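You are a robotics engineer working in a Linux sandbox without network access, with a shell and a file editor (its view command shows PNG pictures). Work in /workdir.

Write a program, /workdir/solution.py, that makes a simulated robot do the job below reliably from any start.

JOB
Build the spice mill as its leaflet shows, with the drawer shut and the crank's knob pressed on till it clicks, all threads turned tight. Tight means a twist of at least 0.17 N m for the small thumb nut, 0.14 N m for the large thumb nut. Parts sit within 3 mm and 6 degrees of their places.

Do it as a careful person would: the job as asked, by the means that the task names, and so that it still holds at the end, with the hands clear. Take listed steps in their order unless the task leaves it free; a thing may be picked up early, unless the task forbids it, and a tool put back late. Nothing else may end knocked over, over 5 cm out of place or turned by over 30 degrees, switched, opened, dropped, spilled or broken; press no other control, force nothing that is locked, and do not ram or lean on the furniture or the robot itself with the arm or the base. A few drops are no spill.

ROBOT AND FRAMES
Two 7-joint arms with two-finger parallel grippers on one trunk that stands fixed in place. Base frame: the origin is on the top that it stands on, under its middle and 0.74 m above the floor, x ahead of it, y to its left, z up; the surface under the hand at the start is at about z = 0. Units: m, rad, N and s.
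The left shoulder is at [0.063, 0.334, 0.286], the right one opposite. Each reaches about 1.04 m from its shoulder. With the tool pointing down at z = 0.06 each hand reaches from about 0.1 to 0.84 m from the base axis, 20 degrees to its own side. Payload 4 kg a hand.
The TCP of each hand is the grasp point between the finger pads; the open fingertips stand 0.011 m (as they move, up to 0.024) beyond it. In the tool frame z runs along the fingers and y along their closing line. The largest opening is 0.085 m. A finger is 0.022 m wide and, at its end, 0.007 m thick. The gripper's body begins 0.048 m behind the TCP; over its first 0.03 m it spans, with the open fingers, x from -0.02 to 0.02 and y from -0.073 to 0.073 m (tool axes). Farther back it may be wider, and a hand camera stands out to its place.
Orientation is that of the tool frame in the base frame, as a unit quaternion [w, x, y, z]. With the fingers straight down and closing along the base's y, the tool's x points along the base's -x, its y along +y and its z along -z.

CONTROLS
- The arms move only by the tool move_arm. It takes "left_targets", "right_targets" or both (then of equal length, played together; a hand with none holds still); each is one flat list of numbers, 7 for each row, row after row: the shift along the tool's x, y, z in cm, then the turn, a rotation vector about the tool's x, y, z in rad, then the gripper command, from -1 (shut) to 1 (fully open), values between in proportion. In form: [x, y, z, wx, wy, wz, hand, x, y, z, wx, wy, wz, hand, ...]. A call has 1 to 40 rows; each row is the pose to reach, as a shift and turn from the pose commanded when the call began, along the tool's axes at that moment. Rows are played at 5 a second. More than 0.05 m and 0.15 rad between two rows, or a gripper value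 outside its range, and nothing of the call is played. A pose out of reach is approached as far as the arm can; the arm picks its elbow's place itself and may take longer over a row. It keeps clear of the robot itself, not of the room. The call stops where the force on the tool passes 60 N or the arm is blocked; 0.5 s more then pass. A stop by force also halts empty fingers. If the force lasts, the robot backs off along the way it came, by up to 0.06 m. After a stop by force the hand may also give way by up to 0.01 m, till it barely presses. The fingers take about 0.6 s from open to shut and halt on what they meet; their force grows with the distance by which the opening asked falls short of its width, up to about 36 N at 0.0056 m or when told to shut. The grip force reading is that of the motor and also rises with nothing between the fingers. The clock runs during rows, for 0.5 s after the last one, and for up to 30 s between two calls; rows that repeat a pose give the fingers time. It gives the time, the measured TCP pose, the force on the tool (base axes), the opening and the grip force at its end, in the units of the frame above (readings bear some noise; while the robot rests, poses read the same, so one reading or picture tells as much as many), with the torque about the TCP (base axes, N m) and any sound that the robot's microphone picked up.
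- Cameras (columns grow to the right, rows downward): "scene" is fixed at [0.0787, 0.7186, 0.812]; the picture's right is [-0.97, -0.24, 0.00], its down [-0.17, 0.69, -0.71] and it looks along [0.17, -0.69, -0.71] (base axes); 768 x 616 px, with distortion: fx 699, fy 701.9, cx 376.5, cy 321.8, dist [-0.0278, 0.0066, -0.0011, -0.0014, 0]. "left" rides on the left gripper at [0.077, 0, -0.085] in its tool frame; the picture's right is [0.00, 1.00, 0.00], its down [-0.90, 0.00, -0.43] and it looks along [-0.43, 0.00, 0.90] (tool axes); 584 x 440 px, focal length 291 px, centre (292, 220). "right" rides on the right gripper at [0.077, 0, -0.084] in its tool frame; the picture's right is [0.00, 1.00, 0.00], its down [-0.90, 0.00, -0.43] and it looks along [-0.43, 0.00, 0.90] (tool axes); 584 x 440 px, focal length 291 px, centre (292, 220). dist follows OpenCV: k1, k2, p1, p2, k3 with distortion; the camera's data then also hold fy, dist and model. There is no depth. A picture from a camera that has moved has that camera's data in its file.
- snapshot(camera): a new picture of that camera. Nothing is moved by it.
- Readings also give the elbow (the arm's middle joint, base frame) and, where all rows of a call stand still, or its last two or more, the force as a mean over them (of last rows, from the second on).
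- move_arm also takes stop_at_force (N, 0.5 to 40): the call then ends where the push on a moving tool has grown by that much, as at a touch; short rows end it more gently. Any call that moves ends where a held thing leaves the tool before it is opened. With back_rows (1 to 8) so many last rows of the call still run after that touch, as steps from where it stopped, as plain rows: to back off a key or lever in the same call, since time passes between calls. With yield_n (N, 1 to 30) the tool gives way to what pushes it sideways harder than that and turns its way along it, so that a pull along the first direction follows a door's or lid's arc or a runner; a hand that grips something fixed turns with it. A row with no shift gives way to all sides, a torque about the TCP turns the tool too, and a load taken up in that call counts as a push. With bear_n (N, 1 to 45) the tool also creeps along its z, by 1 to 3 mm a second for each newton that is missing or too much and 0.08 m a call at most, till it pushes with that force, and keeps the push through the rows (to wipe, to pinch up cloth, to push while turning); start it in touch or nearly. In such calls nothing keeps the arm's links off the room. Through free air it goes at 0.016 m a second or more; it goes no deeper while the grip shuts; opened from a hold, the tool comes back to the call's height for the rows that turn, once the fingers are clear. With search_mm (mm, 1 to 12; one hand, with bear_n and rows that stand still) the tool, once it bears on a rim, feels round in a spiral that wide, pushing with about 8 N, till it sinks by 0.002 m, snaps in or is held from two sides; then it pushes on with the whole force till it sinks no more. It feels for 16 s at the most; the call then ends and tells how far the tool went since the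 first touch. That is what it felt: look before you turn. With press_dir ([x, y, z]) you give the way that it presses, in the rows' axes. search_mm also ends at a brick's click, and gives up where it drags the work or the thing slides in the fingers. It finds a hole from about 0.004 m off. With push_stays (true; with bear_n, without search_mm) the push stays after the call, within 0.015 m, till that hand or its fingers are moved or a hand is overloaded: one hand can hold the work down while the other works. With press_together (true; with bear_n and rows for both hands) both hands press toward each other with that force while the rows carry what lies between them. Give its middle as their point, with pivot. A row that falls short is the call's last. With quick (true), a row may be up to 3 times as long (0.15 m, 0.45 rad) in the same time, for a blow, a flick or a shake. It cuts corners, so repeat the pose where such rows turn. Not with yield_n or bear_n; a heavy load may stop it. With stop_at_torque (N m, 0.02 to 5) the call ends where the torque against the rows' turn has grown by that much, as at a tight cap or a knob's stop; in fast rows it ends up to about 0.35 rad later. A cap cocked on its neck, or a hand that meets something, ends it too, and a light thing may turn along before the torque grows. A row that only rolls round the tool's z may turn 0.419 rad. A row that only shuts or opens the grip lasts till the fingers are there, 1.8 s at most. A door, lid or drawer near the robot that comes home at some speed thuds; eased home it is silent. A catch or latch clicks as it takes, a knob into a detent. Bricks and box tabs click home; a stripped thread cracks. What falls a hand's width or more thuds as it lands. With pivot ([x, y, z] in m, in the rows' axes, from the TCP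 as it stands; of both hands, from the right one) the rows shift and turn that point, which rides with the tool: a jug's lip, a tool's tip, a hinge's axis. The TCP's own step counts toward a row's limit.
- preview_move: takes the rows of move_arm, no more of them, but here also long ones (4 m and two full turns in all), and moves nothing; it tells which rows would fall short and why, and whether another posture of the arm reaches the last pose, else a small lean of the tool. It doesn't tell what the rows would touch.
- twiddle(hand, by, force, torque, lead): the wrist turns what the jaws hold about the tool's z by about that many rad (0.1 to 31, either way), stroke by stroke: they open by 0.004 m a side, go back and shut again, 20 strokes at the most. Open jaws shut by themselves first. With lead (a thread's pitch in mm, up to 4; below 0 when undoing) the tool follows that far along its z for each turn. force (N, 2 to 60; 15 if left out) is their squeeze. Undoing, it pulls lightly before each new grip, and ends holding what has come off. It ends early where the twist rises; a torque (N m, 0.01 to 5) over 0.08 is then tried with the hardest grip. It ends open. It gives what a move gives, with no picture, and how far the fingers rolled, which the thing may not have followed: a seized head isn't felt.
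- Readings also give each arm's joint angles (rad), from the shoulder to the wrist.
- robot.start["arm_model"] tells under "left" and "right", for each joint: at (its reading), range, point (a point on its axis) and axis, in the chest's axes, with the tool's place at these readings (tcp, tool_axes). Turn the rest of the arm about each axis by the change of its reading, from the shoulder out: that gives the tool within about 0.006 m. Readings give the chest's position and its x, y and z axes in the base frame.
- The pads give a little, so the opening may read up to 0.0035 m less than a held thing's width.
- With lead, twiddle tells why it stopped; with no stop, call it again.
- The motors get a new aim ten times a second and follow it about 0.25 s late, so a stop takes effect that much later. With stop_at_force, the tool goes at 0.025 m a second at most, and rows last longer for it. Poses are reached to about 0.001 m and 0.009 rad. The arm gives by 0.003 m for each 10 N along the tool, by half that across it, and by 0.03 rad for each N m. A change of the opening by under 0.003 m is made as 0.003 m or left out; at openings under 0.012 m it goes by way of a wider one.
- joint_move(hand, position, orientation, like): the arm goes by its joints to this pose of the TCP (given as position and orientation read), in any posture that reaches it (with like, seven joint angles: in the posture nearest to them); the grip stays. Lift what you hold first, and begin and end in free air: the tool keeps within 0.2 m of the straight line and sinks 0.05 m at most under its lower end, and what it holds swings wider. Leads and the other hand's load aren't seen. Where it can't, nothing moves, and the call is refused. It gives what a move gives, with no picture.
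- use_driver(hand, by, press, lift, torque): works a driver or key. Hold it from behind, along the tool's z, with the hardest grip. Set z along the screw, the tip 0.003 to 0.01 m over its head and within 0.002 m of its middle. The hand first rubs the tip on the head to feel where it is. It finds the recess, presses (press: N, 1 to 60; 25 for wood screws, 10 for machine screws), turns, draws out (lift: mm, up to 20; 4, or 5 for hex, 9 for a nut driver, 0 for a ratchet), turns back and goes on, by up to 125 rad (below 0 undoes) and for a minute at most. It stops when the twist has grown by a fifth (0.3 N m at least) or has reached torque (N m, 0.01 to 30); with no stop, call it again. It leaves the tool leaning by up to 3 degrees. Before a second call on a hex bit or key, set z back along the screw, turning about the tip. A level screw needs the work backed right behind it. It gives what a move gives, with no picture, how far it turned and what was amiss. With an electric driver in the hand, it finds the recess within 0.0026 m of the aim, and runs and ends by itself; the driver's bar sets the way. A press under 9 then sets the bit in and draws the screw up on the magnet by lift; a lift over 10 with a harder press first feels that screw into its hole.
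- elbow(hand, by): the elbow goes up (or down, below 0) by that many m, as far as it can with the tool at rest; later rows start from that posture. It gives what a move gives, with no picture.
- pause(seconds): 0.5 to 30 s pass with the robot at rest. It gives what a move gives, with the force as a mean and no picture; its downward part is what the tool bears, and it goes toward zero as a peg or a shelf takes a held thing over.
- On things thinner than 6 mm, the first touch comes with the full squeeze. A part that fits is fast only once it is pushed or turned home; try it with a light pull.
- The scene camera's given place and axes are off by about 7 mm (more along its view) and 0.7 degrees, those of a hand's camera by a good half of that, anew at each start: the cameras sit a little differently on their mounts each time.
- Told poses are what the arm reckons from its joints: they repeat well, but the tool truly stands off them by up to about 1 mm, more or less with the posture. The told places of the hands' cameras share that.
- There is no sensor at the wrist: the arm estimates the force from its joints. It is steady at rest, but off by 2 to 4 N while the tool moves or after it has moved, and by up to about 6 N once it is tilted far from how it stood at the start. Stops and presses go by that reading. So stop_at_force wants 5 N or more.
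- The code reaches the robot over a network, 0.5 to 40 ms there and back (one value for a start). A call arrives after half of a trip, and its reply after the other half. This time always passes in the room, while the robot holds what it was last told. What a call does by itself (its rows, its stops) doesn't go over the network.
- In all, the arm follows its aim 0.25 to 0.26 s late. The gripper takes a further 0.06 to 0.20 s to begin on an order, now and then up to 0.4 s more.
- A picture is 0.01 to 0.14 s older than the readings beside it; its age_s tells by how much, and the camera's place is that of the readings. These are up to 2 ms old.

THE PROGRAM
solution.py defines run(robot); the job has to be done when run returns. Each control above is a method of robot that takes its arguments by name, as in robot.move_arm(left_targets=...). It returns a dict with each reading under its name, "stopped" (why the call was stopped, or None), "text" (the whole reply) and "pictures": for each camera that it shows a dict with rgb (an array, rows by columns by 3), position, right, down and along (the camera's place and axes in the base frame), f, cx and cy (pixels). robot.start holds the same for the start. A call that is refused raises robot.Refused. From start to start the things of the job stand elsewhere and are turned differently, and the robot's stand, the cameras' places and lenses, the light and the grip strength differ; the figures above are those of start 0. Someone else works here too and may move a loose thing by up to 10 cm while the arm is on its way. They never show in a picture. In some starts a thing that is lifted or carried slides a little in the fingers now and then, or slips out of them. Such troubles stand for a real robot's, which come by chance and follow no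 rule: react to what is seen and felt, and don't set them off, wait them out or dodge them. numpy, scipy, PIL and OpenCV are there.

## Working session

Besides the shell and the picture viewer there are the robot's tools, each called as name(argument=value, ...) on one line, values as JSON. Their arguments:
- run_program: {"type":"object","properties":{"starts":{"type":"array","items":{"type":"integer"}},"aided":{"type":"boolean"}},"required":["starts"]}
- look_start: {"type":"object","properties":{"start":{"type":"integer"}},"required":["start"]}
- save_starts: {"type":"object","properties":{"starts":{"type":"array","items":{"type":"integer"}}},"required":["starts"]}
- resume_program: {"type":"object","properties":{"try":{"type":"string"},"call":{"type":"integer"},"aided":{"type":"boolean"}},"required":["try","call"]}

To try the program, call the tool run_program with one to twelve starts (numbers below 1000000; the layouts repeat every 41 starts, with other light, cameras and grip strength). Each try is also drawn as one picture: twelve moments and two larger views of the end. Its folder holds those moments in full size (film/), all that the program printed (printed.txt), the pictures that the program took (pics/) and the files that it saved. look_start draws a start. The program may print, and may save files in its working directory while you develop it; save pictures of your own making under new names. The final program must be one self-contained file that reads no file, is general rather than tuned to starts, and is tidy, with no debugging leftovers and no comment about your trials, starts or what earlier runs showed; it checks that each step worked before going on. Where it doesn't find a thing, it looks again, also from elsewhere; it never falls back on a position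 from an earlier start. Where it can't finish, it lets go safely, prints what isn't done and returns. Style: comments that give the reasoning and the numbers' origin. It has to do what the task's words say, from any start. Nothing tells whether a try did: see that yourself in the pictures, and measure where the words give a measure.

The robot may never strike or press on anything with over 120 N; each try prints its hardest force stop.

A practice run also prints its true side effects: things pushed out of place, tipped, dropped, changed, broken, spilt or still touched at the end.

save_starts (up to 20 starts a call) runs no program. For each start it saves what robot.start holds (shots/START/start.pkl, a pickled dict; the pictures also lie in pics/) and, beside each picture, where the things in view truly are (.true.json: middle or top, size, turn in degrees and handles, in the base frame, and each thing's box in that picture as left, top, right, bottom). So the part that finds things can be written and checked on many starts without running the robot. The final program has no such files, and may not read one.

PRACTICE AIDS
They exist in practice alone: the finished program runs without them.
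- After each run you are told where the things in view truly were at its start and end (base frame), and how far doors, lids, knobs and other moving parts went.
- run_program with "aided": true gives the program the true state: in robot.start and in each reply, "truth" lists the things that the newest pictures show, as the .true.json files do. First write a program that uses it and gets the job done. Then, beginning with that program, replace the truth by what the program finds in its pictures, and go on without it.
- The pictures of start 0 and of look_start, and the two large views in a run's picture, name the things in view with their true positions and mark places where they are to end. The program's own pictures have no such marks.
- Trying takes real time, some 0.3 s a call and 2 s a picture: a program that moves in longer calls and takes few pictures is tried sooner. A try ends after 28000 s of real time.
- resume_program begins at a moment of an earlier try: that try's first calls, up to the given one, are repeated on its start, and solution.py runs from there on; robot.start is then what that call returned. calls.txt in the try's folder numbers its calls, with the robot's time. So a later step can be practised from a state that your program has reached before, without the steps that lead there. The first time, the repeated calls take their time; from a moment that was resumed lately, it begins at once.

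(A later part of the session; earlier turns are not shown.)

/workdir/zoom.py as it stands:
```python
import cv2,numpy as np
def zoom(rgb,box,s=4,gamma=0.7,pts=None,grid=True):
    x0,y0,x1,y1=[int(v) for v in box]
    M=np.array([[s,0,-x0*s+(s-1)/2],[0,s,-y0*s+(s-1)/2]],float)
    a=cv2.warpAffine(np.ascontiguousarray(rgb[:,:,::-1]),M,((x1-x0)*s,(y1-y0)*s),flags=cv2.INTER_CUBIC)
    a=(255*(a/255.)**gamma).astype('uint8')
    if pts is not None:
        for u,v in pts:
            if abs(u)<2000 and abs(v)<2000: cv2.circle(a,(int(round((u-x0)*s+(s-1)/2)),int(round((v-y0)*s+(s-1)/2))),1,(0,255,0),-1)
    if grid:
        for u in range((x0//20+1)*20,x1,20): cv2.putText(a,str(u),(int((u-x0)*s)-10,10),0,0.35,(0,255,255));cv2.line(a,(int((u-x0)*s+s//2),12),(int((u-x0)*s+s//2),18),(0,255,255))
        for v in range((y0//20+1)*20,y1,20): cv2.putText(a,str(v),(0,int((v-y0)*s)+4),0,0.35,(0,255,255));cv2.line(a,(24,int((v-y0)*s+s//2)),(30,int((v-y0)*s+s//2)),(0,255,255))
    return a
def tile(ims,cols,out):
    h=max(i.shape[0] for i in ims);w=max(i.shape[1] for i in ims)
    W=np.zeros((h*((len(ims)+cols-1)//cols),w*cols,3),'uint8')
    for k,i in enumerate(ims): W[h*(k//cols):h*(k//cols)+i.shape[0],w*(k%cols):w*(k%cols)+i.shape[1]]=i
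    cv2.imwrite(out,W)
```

```bash
cd /workdir && cat src/60_arm.py src/45_seats.py
```

```text
# ---------------------------------------------------------------- the arm

class Mishap(Exception):
    """Something went wrong that another try may put right."""


class Slip(Mishap):
    """The part has left the fingers."""


class Short(Mishap):
    """The arm could not bring the hand to a pose."""


def hand_pose(reply, hand):
    w, x, y, z = reply[hand + '_orientation']
    return Pose(reply[hand + '_position'], Rotation.from_quat([x, y, z, w]).as_matrix())


def joint_target(tool, joints):
    """The arguments of joint_move for a pose and a posture."""
    x, y, z, w = Rotation.from_matrix(tool.R).as_quat().tolist()
    return {'position': tool.p.tolist(), 'orientation': [w, x, y, z], 'like': joints.tolist()}


class Arm:
    """The right arm. Rows count from the commanded pose, which `aim` keeps track of."""

    def __init__(self, robot):
        self.robot, self.reply = robot, robot.start
        self.aim, self.opening, self.heard = self.pose, 0.085, ''

    @property
    def pose(self):
        return hand_pose(self.reply, 'right')

    @property
    def gap(self):
        return self.reply['right_finger_gap']

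    @property
    def joints(self):
        return self.reply['right_joint angles']

    @property
    def wound_up(self):
        """Whether rows have left the arm in a posture far from the one that plans count on."""
        planned = posture(self.pose)
        return planned is None or np.abs(planned - self.joints).max() > 1.5

    def call(self, control, **arguments):
        """Use one of the robot's controls; gives why it stopped, or an empty string."""
        try:
            self.reply = getattr(self.robot, control)(**arguments)
        except self.robot.Refused as refusal:
            raise Mishap(f'{control} was refused: {refusal}') from refusal
        self.aim = self.pose
        self.heard += str(self.reply.get('heard') or '')
        stopped = self.reply['stopped'] or ''
        if 'left the tool' in stopped or 'shut on nothing' in stopped:
            raise Slip(stopped)
        return stopped

    def picture(self):
        return self.robot.snapshot(camera='right')['pictures']['right']

    def follow(self, poses, **options):
        """Play poses as rows, in as few calls as will do; says whether a touch ended them."""
        while poses:
            start, back = self.aim, self.aim.inverse()
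            # A rotation vector is ambiguous near half a turn, so a call stays under that.
            n = next((i for i, pose in enumerate(poses[:40]) if start.angle_to(pose) > 2.5), 40)
            part, poses = poses[:max(n, 1)], poses[max(n, 1):]
            rows = [np.r_[100 * step.p, rot_vector(step.R), self.opening / 0.0425 - 1]
                    for step in (back * pose for pose in part)]
            stopped = self.call('move_arm', right_targets=np.ravel(rows).tolist(), **options)
            if 'as much as was asked' in stopped:
                # The aim now lies on the rows' line, as far along as the tool got.
                nearest = min(part, key=lambda pose: norm(pose.p - self.pose.p))
                along = part[-1].p - ([start] + part)[-2].p
                along /= norm(along) + 1e-9
                self.aim = nearest.shifted(along * (along @ (self.pose.p - nearest.p)))
                return True
            if 'bear_n' not in options:
                if stopped:
                    raise Mishap(stopped)
                self.aim = part[-1]
        return False

    def move(self, poses):
        """Go through free air. Counting from the measured pose takes out what error there is."""
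        for way in (poses, poses[-1:]):
            self.aim = self.pose
            rows = [row for a, b in zip([self.aim] + way, way) for row in glide(a, b)]
            self.follow(rows + rows[-1:])
            if self.is_at(poses[-1]):
                return
            if norm(self.pose.p - poses[-1].p) > 0.02 or self.pose.angle_to(poses[-1]) > 0.2:
                break
        raise Short('the hand fell short')

    def is_at(self, tool):
        return norm(self.pose.p - tool.p) < 3.5 * MM and self.pose.angle_to(tool) < 0.03

    def feel(self, goal, force):
        """Go straight to `goal`, the last 6 mm slowly; says whether something stopped the hand."""
        along = goal.p - self.aim.p
        near = goal.shifted(-along * min(1, 6 * MM / (norm(along) + 1e-9)))
        rows = glide(self.aim, near, 5 * MM) + glide(near, goal, 1.5 * MM)
        return self.follow(rows, stop_at_force=force)

    def bear(self, force, poses=None, way=-UP, **options):
        """Creep on until the hand pushes with this force, while it stands or goes through poses."""
        self.aim = self.pose
        self.follow(poses or [self.aim] * 8, bear_n=force, press_dir=(way @ self.aim.R).tolist(),
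                    **options)

    def stir(self):
        """Bear down lightly and wobble twice round, to slide a part off a ledge on its rod."""
        here = self.pose
        rounds = [here.turned(0.012 * np.cross(heading(a), UP)).shifted(MM * heading(a))
                  for a in np.arange(1, 17) * PI / 4]
        self.bear(7, rounds + [here])

    def push_to(self, goal):
        """Push toward `goal` with up to 45 N, for which the aim has to lead the hand by 15 mm."""
        if not self.follow(glide(self.aim, goal.raised(-15 * MM), 1.5 * MM), stop_at_force=40):
            self.follow([self.pose])    # ease off, or the hand would lunge when it lets go

    def screw(self, by, torque, pitch):
        """Turn on what is between the jaws; says whether the twist rose to `torque`."""
        stopped = self.call('twiddle', hand='right', by=by, force=15, torque=torque, lead=pitch)
        return 'torque asked for' in stopped

    def jaws(self, opening):
        self.opening = opening
        self.follow([self.aim])

    def jump(self, tool):
        """Take the hand from one hub to another by its joints.

        Rows let the elbow wander off over time; this brings it back up.
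        """
        try:
            self.call('joint_move', hand='right', **joint_target(tool, posture(tool)))
        except Mishap:
            pass        # then rows have to do
        if not self.is_at(tool):
            ways = [glide(self.pose, tool, long_way=long_way) for long_way in (False, True)]
            self.move(min(ways, key=lambda way: sum(posture(pose) is None for pose in way)))

    def park_the_other(self):
        """Swing the left arm out to the left, clear of the work and of the right arm."""
        for *place, yaw in ((0.25, 0.6, 0.45, 0), (0.12, 0.66, 0.45, 2.14), (0.3, 0.6, 0.42, PI)):
            tool = tool_pose(place, yaw)
            joints = posture(tool, SHOULDER * (1, -1, 1))
            try:
                self.call('joint_move', hand='left', **joint_target(tool, joints))
            except Mishap:
                continue
            if norm(hand_pose(self.reply, 'left').p - tool.p) < 0.05:
                return
        raise Trouble('the left arm can not be moved out of the way')


# ---------------------------------------------------------------- the leaflet

class Seat:
    """A part's place, in the mill's frame and in millimetres.

    catches: the heights at which the part, on its way down, can land on a tip or a shoulder.
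    decoy: how much of a `match` is owed to something of the same outline under it.
    """

    short = 0.0         # how far short of the seat the part is let go or comes to rest
    slack = 2.5 * MM    # how far short of it a picture may then show it
    snug = 10 * MM      # a part that stops this near to it is a tight fit, and gets a firm push

    retries = [Pose()]  # the offsets with which a part that stays caught is offered again

    def __init__(self, kind, y, z, catches, x=0, yaw=0.0, decoy=0.0):
        self.kind, self.local, self.decoy = kind, Pose(vec(x, y, z) * MM, rot_z(yaw)), decoy
        self.catches = (vec(*catches) - z) * MM     # as distances from the seat

    def pose(self, scene):
        return scene.mill.pose * self.local

    def way(self, scene):
        """The direction in which the part goes on."""
        return -UP

    def offsets(self, scene, pose):
        """How far a part at `pose` is short of the seat, and how far off the line to it."""
        left = self.pose(scene).p - pose.p
        short = left @ self.way(scene)
        return short, norm(left - short * self.way(scene))

    def goals(self, scene):
        """The poses to which the hand may bring the part down."""
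        return [self.pose(scene).turned(yaw * UP) for yaw in headings(self.kind.turns or 24)]

    def stages(self, goal):
        """The poses of the part at which the hand needs room."""
        return [goal]

    def allows(self, grasp, tool):
        return not grasp.hold.rough

    def hover(self):
        """How far over its goal the part waits, clear of the rod or stud."""
        tip = ROD_TOP - self.local.p[2] if abs(self.local.p[1]) < MM else self.catches.max()
        return tip + 0.012

    def spiral(self, distance):
        """How widely (mm) the hand may feel round with a part that is caught this far off."""
        return 4 if distance > self.catches.max() - 3 * MM else 2


class HopperSeat(Seat):
    """The bridge has to take both studs at once; its holes find them from 1 mm off."""

    retries = [Pose(radius * MM * heading(angle), rot_z(yaw)) for radius, angle, yaw in (
        (0, 0, 0), (1.2, 0, 0), (1.2, 2.1, 0), (1.2, 4.2, 0), (0, 0, 0.014), (0, 0, -0.014),
        *((2, angle, 0) for angle in headings(6) + 0.5), (0, 0, 0.028), (0, 0, -0.028),
        *((3.2, angle, 0) for angle in headings(8)))]

    def spiral(self, distance):
        """Not near the tips: with one stud in and the other not, a push would wedge the bridge."""
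        return 2 * (distance < self.catches.max() - 9 * MM)


class CrankSeat(Seat):
    """The crank's square hole has 0.5 mm and 0.07 rad of play, and no chamfer.

    The burr's square was set straight, but may have been turned since.
    """

    retries = [Pose(MM * heading(2.4 * i), rot_z(yaw)) for i, yaw in enumerate(
        sorted([0, *spread(0.04, 0.04), *spread(PI / 4, 0.07)], key=abs))]

    def spiral(self, distance):
        return 2


class DrawerSeat(Seat):
    """The drawer comes down in front of the mill, is fed in, let go and pushed shut."""

    AHEAD, LIFT = 94 * MM, 3 * MM       # the opening is 6 mm higher than the drawer
    short, slack, snug = 38 * MM, 50 * MM, 0
    retries = [Pose(vec(0, y, z) * MM) for y, z in (    # it has 0.5 mm of play to each side
        (-0.7, 0), (0.7, 0), (0, 3), (-1.5, -1), (1.5, -1), (0, 6))]

    def __init__(self):
        super().__init__(DRAWER, 0, 12.5, (), x=-10)
        self.catches = vec(86, 76) * MM                 # the edge of the mill's foot, and its front

    def way(self, scene):
        return scene.mill.pose.R[:, 0]

    def goals(self, scene):
        return [self.pose(scene) * Pose((-self.AHEAD, 0, self.LIFT))]

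    def stages(self, goal):
        return [goal, goal * Pose((self.AHEAD - self.short, 0, 0))]

    def spiral(self, distance):
        return 3


class NutSeat(Seat):
    """A thumb nut comes to rest on the thread's start and is screwed down from there."""

    FIRST_TURN = 4.8    # rad, made in one grip: enough for the thread to take
    slack, snug = 10 * MM, 0

    def __init__(self, kind, y, z, tip, rests_at, pitch, torque):
        super().__init__(kind, y, z, [tip])
        self.short, self.pitch, self.torque = (rests_at - z) * MM, pitch, torque

    def allows(self, grasp, tool):
        """The wrist turns the nut, so it must stand upright and have that turn in hand."""
        joints = posture(tool)
        return (not grasp.hold.rough and abs(lean_of(tool)) < 0.03
                and joints is not None and joints[6] > self.FIRST_TURN - 2.9)


class KnobSeat(Seat):
    """The knob goes on the crank's pin, so its place is in the crank's frame."""

    short, slack, snug = 4 * MM, 8 * MM, 0      # it slides on freely up to its catch
    retries = [Pose(2 * MM * heading(angle)) for angle in headings(4)]

    def __init__(self):
        super().__init__(KNOB, 0, 7.7, [27.5], x=85)

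    def pose(self, scene):
        return scene.crank.pose * self.local

    def hover(self):
        return self.catches.max() + 0.012


# The leaflet's steps in their order. Each thread ends in a small ledge, 12.7 mm under its tip.
SEATS = [
    DrawerSeat(),
    Seat(LOWER_BURR, 0, 66.3, [202.7, 190]),
    Seat(BUSH, 0, 80.3, [202.7, 190]),
    Seat(UPPER_BURR, 0, 81, [202.7, 190, 104.7]),
    Seat(PILLAR, -78, 66.3, [129.6, 116.9]),
    Seat(PILLAR, 78, 66.3, [129.6, 116.9]),
    Seat(RING, 0, 66.3, [97, 80.3]),
    HopperSeat(HOPPER, 0, 102.5, [129.6, 116.9], yaw=PI / 2),
    Seat(WASHER, -78, 110.6, [129.6, 116.9]),
    Seat(WASHER, 78, 110.6, [129.6, 116.9]),
    NutSeat(SMALL_NUT, -78, 118.5, tip=129.6, rests_at=124.5, pitch=1.0, torque=0.17),
    NutSeat(SMALL_NUT, 78, 118.5, tip=129.6, rests_at=124.5, pitch=1.0, torque=0.17),
    Seat(LID, 0, 142, [183, 166, 147.5]),
    CrankSeat(CRANK, 0, 166, [183], yaw=-PI / 2),
    Seat(COLLAR, 0, 183, [202.7, 190], decoy=0.12),
    NutSeat(LARGE_NUT, 0, 191.5, tip=202.7, rests_at=199.6, pitch=1.25, torque=0.14),
    KnobSeat()]
```

```bash
cd /workdir && cat src/40_scene.py; cat dev/hooks.py; cat t22.py
```

```text
# ---------------------------------------------------------------- the scene

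SEEN = 0.4      # a `match` from here on means that the thing is there; wrong ones stay near 0.3
DOUBT = 0.15    # what a match has to be better by where there is a reason to doubt it
FELT = 0.25     # enough where the hand has felt the thing go on; an empty seat stays under 0.2
LAID_OUT = 0.43     # how far to the mill's left its parts lie; beyond is a kit with the same nuts


class Trouble(Exception):
    """Something that keeps the job from going on."""


class Part(Thing):
    """A part of the mill. It is LOOSE on some top, LOST from sight, HELD or MOUNTED."""

    LOOSE, LOST, HELD, MOUNTED = range(4)

    def __init__(self, kind, pose, state=LOOSE):
        super().__init__(kind, pose)
        self.kind, self.state = kind, state
        self.fell = False       # it may then lie on its side, or on the mill
        self.over = None        # the seat over which it last left the hand: it may be on that
        self.failed = []        # the tool's poses at grasps that went wrong
        self.refuted = []       # places where a closer look didn't bear it out
        self.missed = False     # it was looked for everywhere, in vain

    def doubt(self, pose):
        return DOUBT * sum(norm(pose(self.kind.middle) - place) < 0.02 for place in self.refuted)


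class Scene:
    """What is known about the table: the mill, the room round it and the parts."""

    def __init__(self):
        self.camera = Camera()
        self.mill = self.leaflet = self.counter = None
        self.parts = [Part(kind, None, Part.LOST) for kind in KINDS for _ in range(kind.count)]
        self.crank = next(part for part in self.parts if part.kind is CRANK)
        self.strays = []        # corners of things on the table that aren't the mill's

    def things(self, *but):
        present = [p for p in self.parts if p.state in (Part.LOOSE, Part.MOUNTED)]
        return [t for t in [self.mill, self.leaflet] + present if t and t not in but]

    def loose(self, *but):
        return [p for p in self.parts if p.state == Part.LOOSE and p not in but]

    def masks(self, views, *but):
        """In each picture, where no known thing is."""
        bodies = [body for thing in self.things(*but) for body in thing.bodies]
        return [view.without(bodies, 1) for view in views]

    def zone(self, left):
        """The table (x range, y range), up to `left` beyond the mill on that side."""
        return (0, self.wall), (self.counter + 0.015, self.mill.pose.p[1] + left)

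    @property
    def wall(self):
        """The leaflet's top nearly touches the wall."""
        return self.leaflet.bodies[0][:, 0].max()

    @property
    def crank_swing(self):
        """How far the mounted crank is turned from pointing to the right, along the mill."""
        return wrap(self.crank.pose.yaw - self.mill.pose.yaw + PI / 2)

    def find_mill(self, view):
        """Look for the mill in one picture, before the camera is calibrated."""
        ahead = view.project(level_shifts(0.2, 0.01) + (0.3, -0.15, 0))
        ahead = ahead[look_up(view.open, ahead) > 0]
        if len(ahead) < 200:
            return False
        self.camera.table = np.median(look_up(tint(view.smooth), ahead), axis=0)
        in_reach = (0.15, 0.6), (-0.8, 0.4)
        places = spots('walnut', DECK, 0.05, in_reach, [view], [view.open], most=3)
        starts = [[Pose(place, rot_z(yaw)) for yaw in spread(0.24, 0.04)] for place in places]
        fits = best_fits(MILL, starts, level_shifts(0.045, 0.003), [view], [view.open], [])
        if fits and fits[0][0] > SEEN:
            self.mill = Thing(MILL, fits[0][1])
        return self.mill is not None

    def calibrate(self, views):
        """Find how the camera truly sits, and the mill's exact place, from pictures all round.

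        The mount is off by some 5 mm and half a degree. The pads, being near, give away its
        shift; with that known, the mill seen from opposite sides gives its tilt.
        """
        shifts = np.array(list(itertools.product(spread(8, 1), spread(8, 1), spread(16, 1)))) * MM
        scores = sum(scan(PAD_SIDES, view.tool, shifts @ view.told.R.T, [view],
                          [np.ones_like(view.open)]) for view in views[-4:])
        self.camera.fix[:3] -= shifts[scores.argmax()]
        for view in views:
            view.refresh()
        starts = [[self.mill.pose.turned(yaw * UP) for yaw in spread(0.03, 0.01)]]
        fits = best_fits(MILL, starts, level_shifts(0.02, 0.001), views,
                         [view.open for view in views], [])
        if not fits:
            return False

        def eye(view, x):
            return view.told * Pose().nudged(self.camera.fix + x[:6])

        def mill(x):
            return fits[0][1].nudged([x[6], x[7], 0, 0, 0, x[8]])

        def pad_sight(view):
            return view, PAD_SIDES, [], np.r_[0:6, 9:12], lambda x: (
                eye(view, x), view.tool * Pose(x[9:12]))

        def mill_sight(view, k):    # with a small shift of its own, for the arm's reckoning
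            return view, MILL, [], np.r_[0:9, k:k + 3], lambda x: (
                eye(view, x).shifted(x[k:k + 3]), mill(x))

        sights = [pad_sight(view) for view in views[-4:]]
        sights += [mill_sight(view, 12 + 3 * i) for i, view in enumerate(views)]
        doubt = np.r_[[2 * MM] * 3, [0.007] * 3, 3 * MM, 3 * MM, 0.02, [0.1 * MM] * 3,
                      [0.3 * MM] * 3 * len(views)]
        x = adjust(sights, doubt, (6, 5, 4, 4, 3, 3, 2, 2, 1.5, 1.5))
        self.mill.pose, self.camera.fix, self.camera.slack = mill(x), self.camera.fix + x[:6], 2
        for view in views:
            view.refresh()
        return match(MILL, self.mill.pose, views, [])[0] > SEEN

    def find_room(self, views):
        """Find the leaflet behind the mill and the counter to its right."""
        mill, masks = self.mill.pose, self.masks(views)
        starts = [[mill * Pose((0.18, y, 0), rot_z(yaw)) for yaw in spread(0.24, 0.015)]
                  for y in spread(0.14, 0.14)]
        leaflets = best_fits(LEAFLET, starts, level_shifts(0.072, 0.004), views, masks, [self.mill])
        starts = [[mill * Pose((0, -0.42, 0), rot_z(yaw)) for yaw in spread(0.24, 0.015)]]
        across = spread(0.2, 0.002)[:, None] * mill.R[:, 1]
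        counters = best_fits(COUNTER_EDGE, starts, across, views, masks, [self.mill])
        if not (leaflets and counters and min(leaflets[0][0], counters[0][0]) > 0.25):
            return False
        self.leaflet = Thing(LEAFLET, leaflets[0][1])
        self.counter = counters[0][1](COUNTER_EDGE.points)[:, 1].max()
        return True

    def search(self, part, views, zone, floor=0.0):
        """The best place for a part in these pictures, on a top at `floor`: (quality, pose)."""
        kind, fits = part.kind, []
        others = self.things(part)
        masks = self.masks(views, part, *([self.mill] if floor else []))

        def allowed(pose):      # a sliver of outline may be just the edge of what hides the rest
            shares = (view.outline(kind, pose, others).share for view in views)
            return self.could_be(part, pose) and any(share > 0.5 for share in shares)

        for tilt in kind.tilts if part.fell else kind.tilts[:1]:
            rest = kind.resting(tilt).raised(floor)
            main = rest(kind.solids[0].points)
            size = min(np.ptp(main[:, 0]), np.ptp(main[:, 1])) / 2
            # Yaws are tried so closely that the outline's ends move by 6 mm from one to the next.
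            turns = kind.turns if abs(np.sin(tilt)) < 0.5 else 1
            steps = int(np.ceil(2 * PI * norm(rest(kind.points)[:, :2]).max() / 0.006))
            yaws = headings(steps // turns) / turns if turns else [0]
            offset = main.mean(0) * (1, 1, 0)
            places = spots(kind.solids[0].finish, np.percentile(main[:, 2], 70), size, zone, views,
                           masks, most=50 if len(yaws) > 10 else 120)
            starts = [[Pose(place - rot_z(yaw) @ offset, rot_z(yaw)) * rest for yaw in yaws]
                      for place in places]
            fits += best_fits(kind, starts, level_shifts(SPOT, 0.0025), views, masks, others,
                              most=8, allowed=allowed)
        fits = [(quality - part.doubt(pose), pose) for quality, pose in fits]
        return max(fits, key=lambda found: found[0], default=(0, None))

    def could_be(self, part, pose):
        """Whether this place is free of other things, those of the other kit included."""
        there = Thing(part.kind, pose)
        kit = [stray for stray in self.strays if stray[:, 1].max() > self.zone(LAID_OUT)[1][1]]
        behind = self.leaflet.pose.inverse()(there.middle)
        return not (behind[0] > -5 * MM and abs(behind[1]) < 0.21
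                    or any(overlap(there, other) for other in self.things(part, self.leaflet))
                    or any(norm((there.middle - stray)[:, :2]).min() < 5 * MM for stray in kit))

    def refit(self, part, views):
        """The part's exact pose, if it is within a few millimetres of its last: (quality, pose)."""
        yaws = spread(0.12, min(0.12, 2 * MM / part.kind.radius))
        starts = [[part.pose.turned(yaw * UP, part.middle) for yaw in sorted(yaws, key=abs)]]
        fits = best_fits(part.kind, starts, level_shifts(8 * MM, MM), views,
                         [view.open for view in views], self.things(part), reaches=(4, 3, 2, 1.5))
        return fits[0] if fits else (0, None)

    def along_seat(self, part, seat, views, shape=None):
        """The best place for a part on the way to its seat, on the rod or stud: (quality, pose)."""
        kind, way, home = shape or part.kind, seat.way(self), seat.pose(self)
        shifts = -way * np.arange(-2 * MM, seat.catches.max() + 2 * MM, MM)[:, None]
        others = self.things(part)
        masks = [view.open for view in views]
        poses = [home.turned(yaw * UP) for yaw in spread(0.1 * (kind is CRANK), 0.025)]
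        scores = np.array([scan(kind, pose, shifts, views, masks) for pose in poses])
        free = freedoms([3 * MM * way] + [0.5 * MM * axis for axis in np.eye(3)], [0.04 * UP])
        fits = []
        for j in {scores.max(0).argmax(), 2}:      # the likeliest place, and the seat itself
            start = poses[scores[:, j].argmax()].shifted(shifts[j])
            pose = fit(kind, start, views, others, free, (3, 2, 1.5))
            quality, shown = match(kind, pose, views, others)
            fits.append((quality * min(1, shown / 0.3) - seat.decoy, pose))
        return max(fits, key=lambda found: found[0])

    def locate(self, part, views, zone, least=SEEN):
        """Look for a part in these pictures; says whether it was found."""
        found = [self.search(part, views, zone)]
        if part.fell:
            plates = {HOPPER: 1, LID: 0}        # the bodies of these on which a part can land
            floors = [DECK] + [p.bodies[plates[p.kind]][:, 2].max() for p in self.parts
                               if p.state == Part.MOUNTED and p.kind in plates]
            x, y, _ = self.mill.pose.p
            deck = (x - 0.045, x + 0.045), (y - 0.095, y + 0.095)
            for floor in floors:    # the mill's many edges make for chance matches
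                quality, pose = self.search(part, views, deck, floor)
                found.append((quality - DOUBT, pose))
        if part.over:
            quality, pose = self.along_seat(part, part.over, views)
            found.append((quality + DOUBT * (quality > SEEN), pose))
        quality, pose = max(found, key=lambda found: found[0])
        if quality > least:
            part.pose, part.state = pose, Part.LOOSE
        return quality > least

    def review(self, view, *but):
        """Strike off loose parts whose place is in plain sight and empty: they have been moved."""
        for part in self.loose(*but):
            if view.faces(part.middle, 0) and norm(part.middle - view.eye.p) < 0.5:
                outline = view.outline(part.kind, part.pose, self.things(part))
                bare = look_up(view.colours['table'], outline.pixels)
                if outline.share > 0.9 and bare.mean() > 0.8:
                    part.state = Part.LOST

    def find_strays(self, views):
        """Mark where no picture shows bare table although no known thing is there."""
        cells, margin = lattice(self.zone(0.6), 4 * MM, 0), 10
        shown, bare = np.zeros((2, *cells.shape[:2]), bool)
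        for view, mask in zip(views, self.masks(views)):
            pixels = view.project(cells)
            here = look_up(cv2.erode(mask, disc(margin)), pixels) > 0
            shown, bare = shown | here, bare | (look_up(view.colours['table'], pixels) > 0.5)
        covered = cv2.morphologyEx((shown & ~bare).astype('u1'), cv2.MORPH_OPEN, disc(2))
        count, labels = cv2.connectedComponents(covered)
        self.strays = [cells[labels == i] + 35 * MM * UP for i in range(1, count)]


def overlap(a, b):
    """Whether two things would take up the same room, by more than 1.5 mm."""
    for one, other in ((a, b), (b, a)):
        probes = np.vstack([body.mean(0) + share * (body - body.mean(0))
                            for body in one.bodies for share in (0, 0.5, 0.9)])
        probes = other.pose.inverse()(probes)
        if any(solid.outside(probes).min() < -1.5 * MM for solid in other.shape.solids):
            return True
    return False


# ================================================================ DEV HOOKS (not part of the final program)
import pickle as _pk, time as _tm, traceback as _tb, base64 as _b64, zlib as _zl
np.set_printoptions(suppress=True, linewidth=250, precision=3)
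_LOG = open('log.txt', 'w')
_N = {'call': 0, 'pic': 0, 'job': None}
def _log(*a):
    print(*a, file=_LOG, flush=True)
def _mm(v): return np.round(np.asarray(v) * 1e3, 1).tolist()
def _ps(P): return 'None' if P is None else f'{_mm(P.p)} yaw {P.yaw:.3f} up {np.round(P.R[:, 2], 3).tolist()}'
def _tool(P): return f'{_mm(P.p)} yaw {P.yaw:.3f} lean {lean_of(P):.3f}'
def _plain(P): return None if P is None else (P.p.tolist(), P.R.tolist())
def _unplain(d): return None if d is None else Pose(d[0], np.array(d[1]))
def _state(J):
    S = J.scene
    return dict(camera={k: (v.tolist() if hasattr(v, 'tolist') else v) for k, v in S.camera.__dict__.items()},
                mill=S.mill and _plain(S.mill.pose), leaflet=S.leaflet and _plain(S.leaflet.pose), counter=S.counter and float(S.counter),
                parts=[dict(pose=_plain(p.pose), state=p.state, fell=p.fell) for p in S.parts],
                strays=[s.tolist() for s in S.strays], seated={SEATS.index(s): S.parts.index(p) for s, p in J.seated.items()},
                finished=[SEATS.index(s) for s in J.finished], held=_plain(J.held), call=_N['call'], opening=J.arm.opening,
                part=J.move and S.parts.index(J.move.part))
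def _restore(J, d):
    S = J.scene
    S.camera.__dict__.update({k: np.array(v) if isinstance(v, list) else v for k, v in d['camera'].items()})
    S.mill = d['mill'] and Thing(MILL, _unplain(d['mill'])); S.leaflet = d['leaflet'] and Thing(LEAFLET, _unplain(d['leaflet'])); S.counter = d['counter']
    for p, e in zip(S.parts, d['parts']): p.pose, p.state, p.fell = _unplain(e['pose']), e['state'], e['fell']
    S.strays = [np.array(s) for s in d['strays']]
    J.seated = {SEATS[i]: S.parts[j] for i, j in d['seated'].items()}; J.finished = [SEATS[i] for i in d['finished']]
    if hasattr(J, 'arm'): J.arm.opening = d['opening']
    _N['call'] = d['call']

_call = Arm.call
def _logged_call(self, control, **a):
    if control == 'twiddle' and DEV.get('no_twiddle'):
        _log('   (twiddle skipped)'); return 'torque asked for'
    want = None
    if control == 'move_arm':
        r = np.reshape(a['right_targets'], (-1, 7)); want = self.aim * Pose(r[-1, :3] / 100, rot(r[-1, 3:6]))
    before = self.reply
    try:
        return _call(self, control, **a)
    finally:
        R = self.reply
        if R is before:
            _log('   REFUSED', control, {k: v for k, v in a.items() if k != 'right_targets'})
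        else:
            _N['call'] += 1
            opts = {k: (np.round(v, 2).tolist() if k != 'hand' else v) for k, v in a.items() if k not in ('right_targets', 'position', 'orientation', 'camera')}
            err = f' n{len(r)} err {_mm(self.pose.p - want.p)} {self.pose.angle_to(want):.3f}' if want else ''
            txt = (R['stopped'] or '')[:150] if R['stopped'] else ''
            txt = 'TOUCH ' + txt[:18] if 'as much as was asked' in txt else txt
            if 'search_mm' in a or control == 'twiddle' or 'bear_n' in a: txt += ' || ' + ' '.join(l for l in R['text'].split('\n') if not l.startswith(('left_', 'right_', 'chest', 'clock')))[:400]
            _log(f"  {_N['call']} t{R['clock']:.1f} {control} {opts or ''} {_tool(self.pose)}{err} F{np.round(R['right_contact_force'], 1).tolist()} g{R['right_finger_gap'] * 1e3:.1f} q{np.round(R['right_joint angles'], 1).tolist()}", R.get('heard') or '', txt)
Arm.call = _logged_call
def _picture(self):
    R = self.robot.snapshot(camera='right'); _N['call'] += 1
    pic = dict(R['pictures']['right']); pic['rgb'] = cv2.imencode('.png', pic['rgb'])[1].tobytes()
    _pk.dump(dict(pic=pic, gap=self.gap, state=_state(_N['job']), truth=R.get('truth')), open(f"p{_N['call']:03d}.pkl", 'wb'))
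    _log(f"  {_N['call']} PIC")
    return R['pictures']['right']
Arm.picture = _picture

def _wrap(cls, name, before=None, after=None):
    f = getattr(cls, name)
    def g(self, *a, **k):
        if before: _log(before(self, *a, **k))
        t = _tm.process_time(); r = f(self, *a, **k); t = _tm.process_time() - t
        if after: _log(after(self, r, *a, **k), f'({t:.1f}s)' if t > 3 else '')
        return r
    setattr(cls, name, g)
def _loc(S, P): return 'None' if P is None else _ps(S.mill.pose.inverse() * P)
_wrap(Scene, 'find_mill', after=lambda s, r, v: f'find_mill {r} {s.mill and _ps(s.mill.pose)}')
_wrap(Scene, 'calibrate', after=lambda s, r, v: f'calibrate {r} {_ps(s.mill.pose)} fix {_mm(s.camera.fix)}')
_wrap(Scene, 'find_room', after=lambda s, r, v: f'find_room {r} {s.leaflet and _ps(s.leaflet.pose)} {s.counter}')
_wrap(Scene, 'search', after=lambda s, r, p, v, z, floor=0: f'search {p.kind.name} floor {floor:.3f} q {r[0]:.2f} {_ps(r[1])}')
_wrap(Scene, 'refit', after=lambda s, r, p, v: f'refit {p.kind.name} q {r[0]:.2f} moved {r[1] and _mm(r[1].p - p.pose.p)} {r[1] and round(r[1].angle_to(p.pose), 3)}')
_wrap(Scene, 'along_seat', after=lambda s, r, p, seat, *v: f'along_seat {p.kind.name} q {r[0]:.2f} off {_mm(r[1].p - seat.pose(s).p)} yaw {wrap(r[1].yaw - seat.pose(s).yaw, 2 * PI / (p.kind.turns or 1e9)):.3f}')
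_wrap(Job, 'carry_out', before=lambda j, m: f'MOVE {m.part.kind.name} {"seat" if m.seat else "ASIDE"} cost {m.cost:.2f} hold {m.grasp.hold.width * 1e3:.1f} from {_tool(m.grasp.tool)} to {_tool(m.tool)}')
_wrap(Job, 'note', before=lambda j, m: f'MISHAP {type(m).__name__}: {str(m)[:200]}')
_wrap(Job, 'hunt', before=lambda j, p, *a: f'HUNT {p.kind.name} {_ps(p.pose)}')
_wrap(Job, 'take_aim', after=lambda j, r, *a: f'take_aim shift [0, 0, 0] slid {_mm(j.arm.pose.R @ (j.held.p - j.move.grasp.held.p))} turn {np.round(j.arm.pose.R @ rot_vector(j.held.R @ j.move.grasp.held.R.T), 3).tolist()}')
_wrap(Job, 'let_go', before=lambda j: f'let_go {j.held and _loc(j.scene, j.arm.pose * j.held)}')

_persist = Job.persist
def _logged_persist(self, step, seat):
    if seat in self.finished or step.__name__ == 'place' and seat in self.seated: return
    if SEATS.index(seat) >= DEV.get('stop', 99): raise Trouble('dev stop')
    if step.__name__ == 'place' or isinstance(seat, (DrawerSeat, KnobSeat, NutSeat)):
        _log(f"==== {SEATS.index(seat)} {step.__name__} {seat.kind.name} call {_N['call']} t {self.arm.reply['clock']:.0f}")
        _pk.dump(_state(self), open(f"c{_N['call']:03d}.pkl", 'wb'))
    return _persist(self, step, seat)
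Job.persist = _logged_persist
_init = Job.__init__
def _logged_init(self, robot):
    _init(self, robot); _N['job'] = self
    if DEV.get('resume'):
        _restore(self, _pk.loads(_zl.decompress(_b64.b64decode(DEV['resume'])))); self.look_round = lambda: None
Job.__init__ = _logged_init
_run = run
def run(robot):
    try:
        _run(robot)
    except Exception:
        _log(_tb.format_exc()); print('CRASH', _tb.format_exc()[-300:])
    J = _N['job']; text = open('log.txt').read()
    _log('END', J.arm.reply['clock']); print('t', round(J.arm.reply['clock']), 'mishaps', text.count('MISHAP'), 'hunts', text.count('HUNT'), 'aside', text.count('ASIDE'))
_wrap(Job, 'sight_crank', after=lambda j, r: f'sight_crank {j.scene.crank_swing:.3f}')
_wrap(Arm, 'stir', before=lambda a: 'STIR')
exec(open('lib.py').read())
M=pickle.load(open('v/mills.pkl','rb'));M[38]=(vec(.395,-.55,0),0)
LF={**pickle.load(open('v/leaf0.pkl','rb')),**pickle.load(open('v/leaf20.pkl','rb'))}
def scene_of(k,rng):
    S=Scene();p,yaw=M[k];S.mill=Thing(MILL,Pose(p,rot_z(yaw)));S.counter=p[1]-0.382
    (q,L),kn=LF[k];S.leaflet=Thing(LEAFLET,L);S.parts=[Part(t.shape,t.pose) for t in truth(k)]
    if kn and kn[0]>.35: S.parts.append(Part(KNOB,kn[1]))
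    for kind in KINDS:
        while sum(p.kind is kind for p in S.parts)<kind.count:
            P=Part(kind,Pose((rng.uniform(.08,.55),p[1]+rng.uniform(-.33,.35),0),rot_z(rng.uniform(0,7)))*kind.resting(kind.tilts[0]))
            if all(o.clearance(P.pose(kind.points))>0.0119 for o in Planner(S).obstacles) and min(norm(q.middle-P.middle)-q.kind.radius for q in S.parts)>.035: S.parts.append(P);P.made=1
    S.crank=part_of(S,"crank");return S
def dry(S,k):
    J=Job.__new__(Job);J.scene=S;out=[];t0=time.time();tm=0
    for seat in SEATS:
        for n in range(8):
            t=time.time()
            try: m=J.next_move(seat)
            except (Trouble,Mishap) as e:
                ps=[p for p in S.parts if p.kind is seat.kind and p.state!=Part.MOUNTED];p=ps[0]
                out.append(f'!!{seat.kind.name}{"*" if hasattr(p,"made") else ""} {np.round(p.middle[:2],3)}');p.pose=seat.pose(S);p.state=Part.MOUNTED;break
            tm=max(tm,time.time()-t)
            m.part.pose=m.goal
            if m.seat:
                m.part.pose=seat.pose(S);m.part.state=Part.MOUNTED
                if m.cost>3.2 or V: out.append(f'{seat.kind.name[:7]}(c{m.cost:.1f} l{lean_of(m.grasp.tool):.2f} y{m.tool.yaw:.1f}'+(f' h{m.grasp.hold.width*1e3:.0f})' if seat.kind is DRAWER else ')'))
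                break
            m.part.pose=m.goal.raised(-m.goal(m.part.kind.points)[:,2].min())
            out.append(f'>{m.part.kind.name[:9]}')
        else: out.append('!!LOOP')
    if V or len(out)>4 or '!!' in ''.join(out) or '(' in ''.join(out): print(k,np.round(S.mill.pose.p[:2],2),' '.join(out),'| %.0fs max %.0f'%(time.time()-t0,tm),flush=True)
V=False
if __name__=='__main__':
    V=len(sys.argv)==2
    for k in map(int,sys.argv[1:]): dry(scene_of(k,np.random.default_rng(k)),k)
```

```bash
cd /workdir && cat t52.py; cat t54.py; cat lib.py; ls runs | tail -14
```

```text
# closed-loop dry planner with fallen parts: t52.py seed n [kind]
exec(open('lib.py').read())
import re
C=[]
for f in sorted(glob.glob('runs/029_*/log.txt')+glob.glob('runs/030*/log.txt')):
    for l in open(f):
        m=re.match(r'==== (\d+) place .* call (\d+)',l)
        if m: C.append((f[:-7]+f'c{int(m[2]):03d}.pkl',int(m[1])))
def case(seed,only=None):
    rng=np.random.default_rng(seed)
    while True:
        f,i=C[rng.integers(len(C))];seat=SEATS[i];kind=seat.kind
        if len(kind.tilts)>1 and (not only or kind.name.startswith(only)): break
    S=scene_from(pickle.load(open(f,'rb')))
    ps=[p for p in S.parts if p.kind is kind and p.state!=Part.MOUNTED]
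    for q in ps[1:]: q.state=Part.LOST
    p=ps[0];home=p.middle if p.pose else vec(.3,0,0);p.state=Part.LOST;P=Planner(S)
    for n in range(500):
        at=(home+rng.normal(0,.05+n*.001,3))*(1,1,0)
        pose=Pose(at,rot_z(rng.uniform(0,7)))*kind.resting(kind.tilts[rng.integers(kind is not KNOB,len(kind.tilts))])
        if at[0]>.03 and all(o.clearance(pose(kind.filling))>0.002 for o in P.obstacles): break
    p.pose,p.state=pose,Part.LOOSE
    return f,S,seat,p
def go(seed,only=None):
    f,S,seat,p=case(seed,only);J=Job.__new__(Job);J.scene=S;out=[];t=time.time()
    head=f'{seed} {f[5:-9]} {p.kind.name} {np.round(p.middle[:2],2)} up {p.pose.R[2,2]:.0f}:'
    for n in range(8):
        try: m=J.next_move(seat)
        except (Trouble,Mishap) as e: out.append('!!'+str(e));break
        if m.seat: out.append(f'seat {m.cost:.1f}');break
        m.part.pose=m.goal.raised(-m.goal(m.part.kind.points)[:,2].min())
        out.append(f'{"" if m.part is p else m.part.kind.name}>{m.goal.R[2,2]:.0f}')
    else: out.append('!!LOOP')
    bad='!!' in out[-1]
    if bad or len(out)>4 or only: print(head,' '.join(out),f'{time.time()-t:.0f}s',flush=True)
    return bad
if __name__=='__main__':
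    a,n=int(sys.argv[1]),int(sys.argv[2])
    print(sum(go(s,*sys.argv[3:]) for s in range(a,a+n)),'bad of',n)
exec(open('t52.py').read().split("if __name__")[0])
_w=Planner.weigh_ahead
def w(self,*a):
    r=_w(self,*a)
    print('  weigh',self.part.kind.name,len(r),[(round(float(t),1),round(float(m.cost),1),np.round(m.goal.p[:2],2).tolist(),np.round(m.goal.R[:,2],1).tolist()) for m,t in sorted(r.items(),key=lambda x:x[1])[:2]],[(round(float(t),1),round(float(m.cost),1),[b.kind.name for b in m.blockers]) for m,t in r.items() if m.goal.R[2,2]>.9][:4])
    return r
Planner.weigh_ahead=w
f,S,seat,p=case(int(sys.argv[1]));J=Job.__new__(Job);J.scene=S
print(p.kind.name,p.middle,p.pose.R[:,2],S.mill.pose.p)
for i in range(3):
    m=J.next_move(seat);m.part.pose=m.goal.raised(-m.goal(m.part.kind.points)[:,2].min())
    print(m.part.kind.name,m.goal.p,m.goal.R[:,2],m.cost)
import glob,pickle,json,time,sys
for f in sorted(glob.glob('/workdir/src/*.py')): exec(compile(open(f).read(),f,'exec'))
from zoom import zoom,tile
np.set_printoptions(suppress=True,linewidth=220,precision=3)
def pics(d,pat='[sm][0-9]'): return {f.split('/')[-1][:-4]:pickle.load(open(f,'rb')) for f in sorted(glob.glob(f'{d}/{pat}.pkl'))}
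TN={'mill drawer':DRAWER,'lower burr':LOWER_BURR,'copper bush':BUSH,'upper burr':UPPER_BURR,'green burr ring':RING,'hopper':HOPPER,'pillar':PILLAR,'red fibre washer':WASHER,'hopper lid':LID,'crank':CRANK,'steel collar':COLLAR,'small thumb nut':SMALL_NUT,'large thumb nut':LARGE_NUT,'crank knob':KNOB}
def truth(start):
    out=[]
    for f in glob.glob(f'/workdir/shots/{start%41}/pics/*.true.json'):
        for t in json.load(open(f))['things']:
            if t['name'] in TN and not any(u['name']==t['name'] and u['centre']==t['centre'] for u in out): out.append(t)
    res=[]
    for t in out:
        k=TN[t['name']];yaw=np.radians(t['yaw'])+(PI/2 if k is DRAWER else 0)
        R=rot_z(yaw)
        if k is KNOB: R=R@rot_y(PI/2)
        p=vec(*t['centre'])-R@k.middle
        if k is not KNOB: p[2]=0
        res.append(Thing(k,Pose(p,R)))
    return res
def draw(view,things,screens=(),s=2,box=None,gamma=.7):
    pts=[view.outline(t.shape,t.pose,[u for u in screens if u is not t]).pixels for t in things]
    pts=np.vstack(pts)
    if box is None: box=(0,0,584,440)
    if box=='auto': box=(*(pts.min(0)-12),*(pts.max(0)+12))
    if s is None: s=max(1,int(420/max(box[2]-box[0],box[3]-box[1])))
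    rgb=view.rgb.copy();rgb[view.open==0]=rgb[view.open==0]*0.7+(0,0,40)
    return zoom(rgb,box,s,gamma,pts,grid=False)
def mkview(p,cam,gap=None):
    V=View(p,cam,p.get('gap',0.085) if gap is None else gap);V.rgb=p['rgb'];return V
CAL=pickle.load(open('/workdir/cal.pkl','rb'))
def tabletint(V):
    G=level_shifts(.2,.01)*(1,1.5,0)+(.3,-.1,0);px=V.project(G);px=px[look_up(V.open,px)>0]
    return np.median(look_up(tint(V.smooth),px),0)
def setup(s,pat='s[0-9]'):
    c=CAL[s];cam=Camera();cam.fix=c[:6];cam.slack=2
    Vs=[mkview(p,cam,0.085) for p in pics(f'/workdir/runs/005_start{s}',pat).values()];cam.table=tabletint(Vs[0])
    return cam,Vs,Thing(MILL,Pose((c[6],c[7],0),rot_z(c[8])))
def compare(S,s):
    T=truth(s);out=[]
    for p in S.parts:
        c=[t for t in T if t.shape is p.kind]
        if p.pose is None: out.append(f'{p.kind.name} MISSING q={getattr(p,"quality",0):.2f}');continue
        if not c: out.append(f'{p.kind.name}:{getattr(p,"quality",0):.2f} ?');continue
        t=min(c,key=lambda t:norm(t.middle-p.middle));e=norm((t.middle-p.middle)[:2])*1e3
        tu=p.kind.turns or (1 if p.kind is KNOB else 0);ye=np.degrees(wrap(t.pose.yaw-p.pose.yaw,2*PI/tu)) if tu else 0
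        out.append(f'{p.kind.name[:9]}:{getattr(p,"quality",0):.2f}'+(f' **{e:.1f}mm {ye:.0f}deg' if e>1.6 or abs(ye)>3 else ''))
    return ' | '.join(out)
def load(s,pat='s[0-6]'):
    S=Scene();c,m,l,S.counter=pickle.load(open(f'/workdir/v/room{s}.pkl','rb'));S.camera.__dict__.update(c)
    S.mill=Thing(MILL,Pose(m['p'],m['R']));S.leaflet=Thing(LEAFLET,Pose(l['p'],l['R']))
    return S,[mkview(p,S.camera,0.085) for p in pics(f'/workdir/runs/005_start{s}',pat).values()]
def _un(d): return None if d is None else Pose(d[0],np.array(d[1]))
def scene_from(d):
    S=Scene();S.camera.__dict__.update({k:np.array(v) if isinstance(v,list) else v for k,v in d['camera'].items()})
    S.mill=d['mill'] and Thing(MILL,_un(d['mill']));S.leaflet=d['leaflet'] and Thing(LEAFLET,_un(d['leaflet']));S.counter=d['counter']
    for p,e in zip(S.parts,d['parts']): p.pose,p.state,p.fell=_un(e['pose']),e['state'],e['fell']
    S.strays=[np.array(s) for s in d['strays']];S.d=d;return S
def shot(run,n,S=None):
    """(scene, view) of picture n in a run folder"""
    d=pickle.load(open(f'/workdir/runs/{run}/p{n:03d}.pkl','rb'));p=dict(d['pic']);p['rgb']=cv2.imdecode(np.frombuffer(p['rgb'],'u1'),1)
    S=S or scene_from(d['state']);V=mkview(p,S.camera,d['gap']);V.truth=d['truth'];V.held=_un(d['state']['held']);return S,V
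def part_of(S,name,i=0): return [p for p in S.parts if p.kind.name.startswith(name)][i]
def save(name,im):
    from PIL import Image
    (im if hasattr(im,'save') else Image.fromarray(np.asarray(im).astype('u1'))).save('/workdir/v/'+name)
031_start5
031_start7
032_start42
032_start43
032_start44
032_start45
032_start46
032_start47
032_start48
032_start49
032_start50
032_start51
032_start52
032_start53
```

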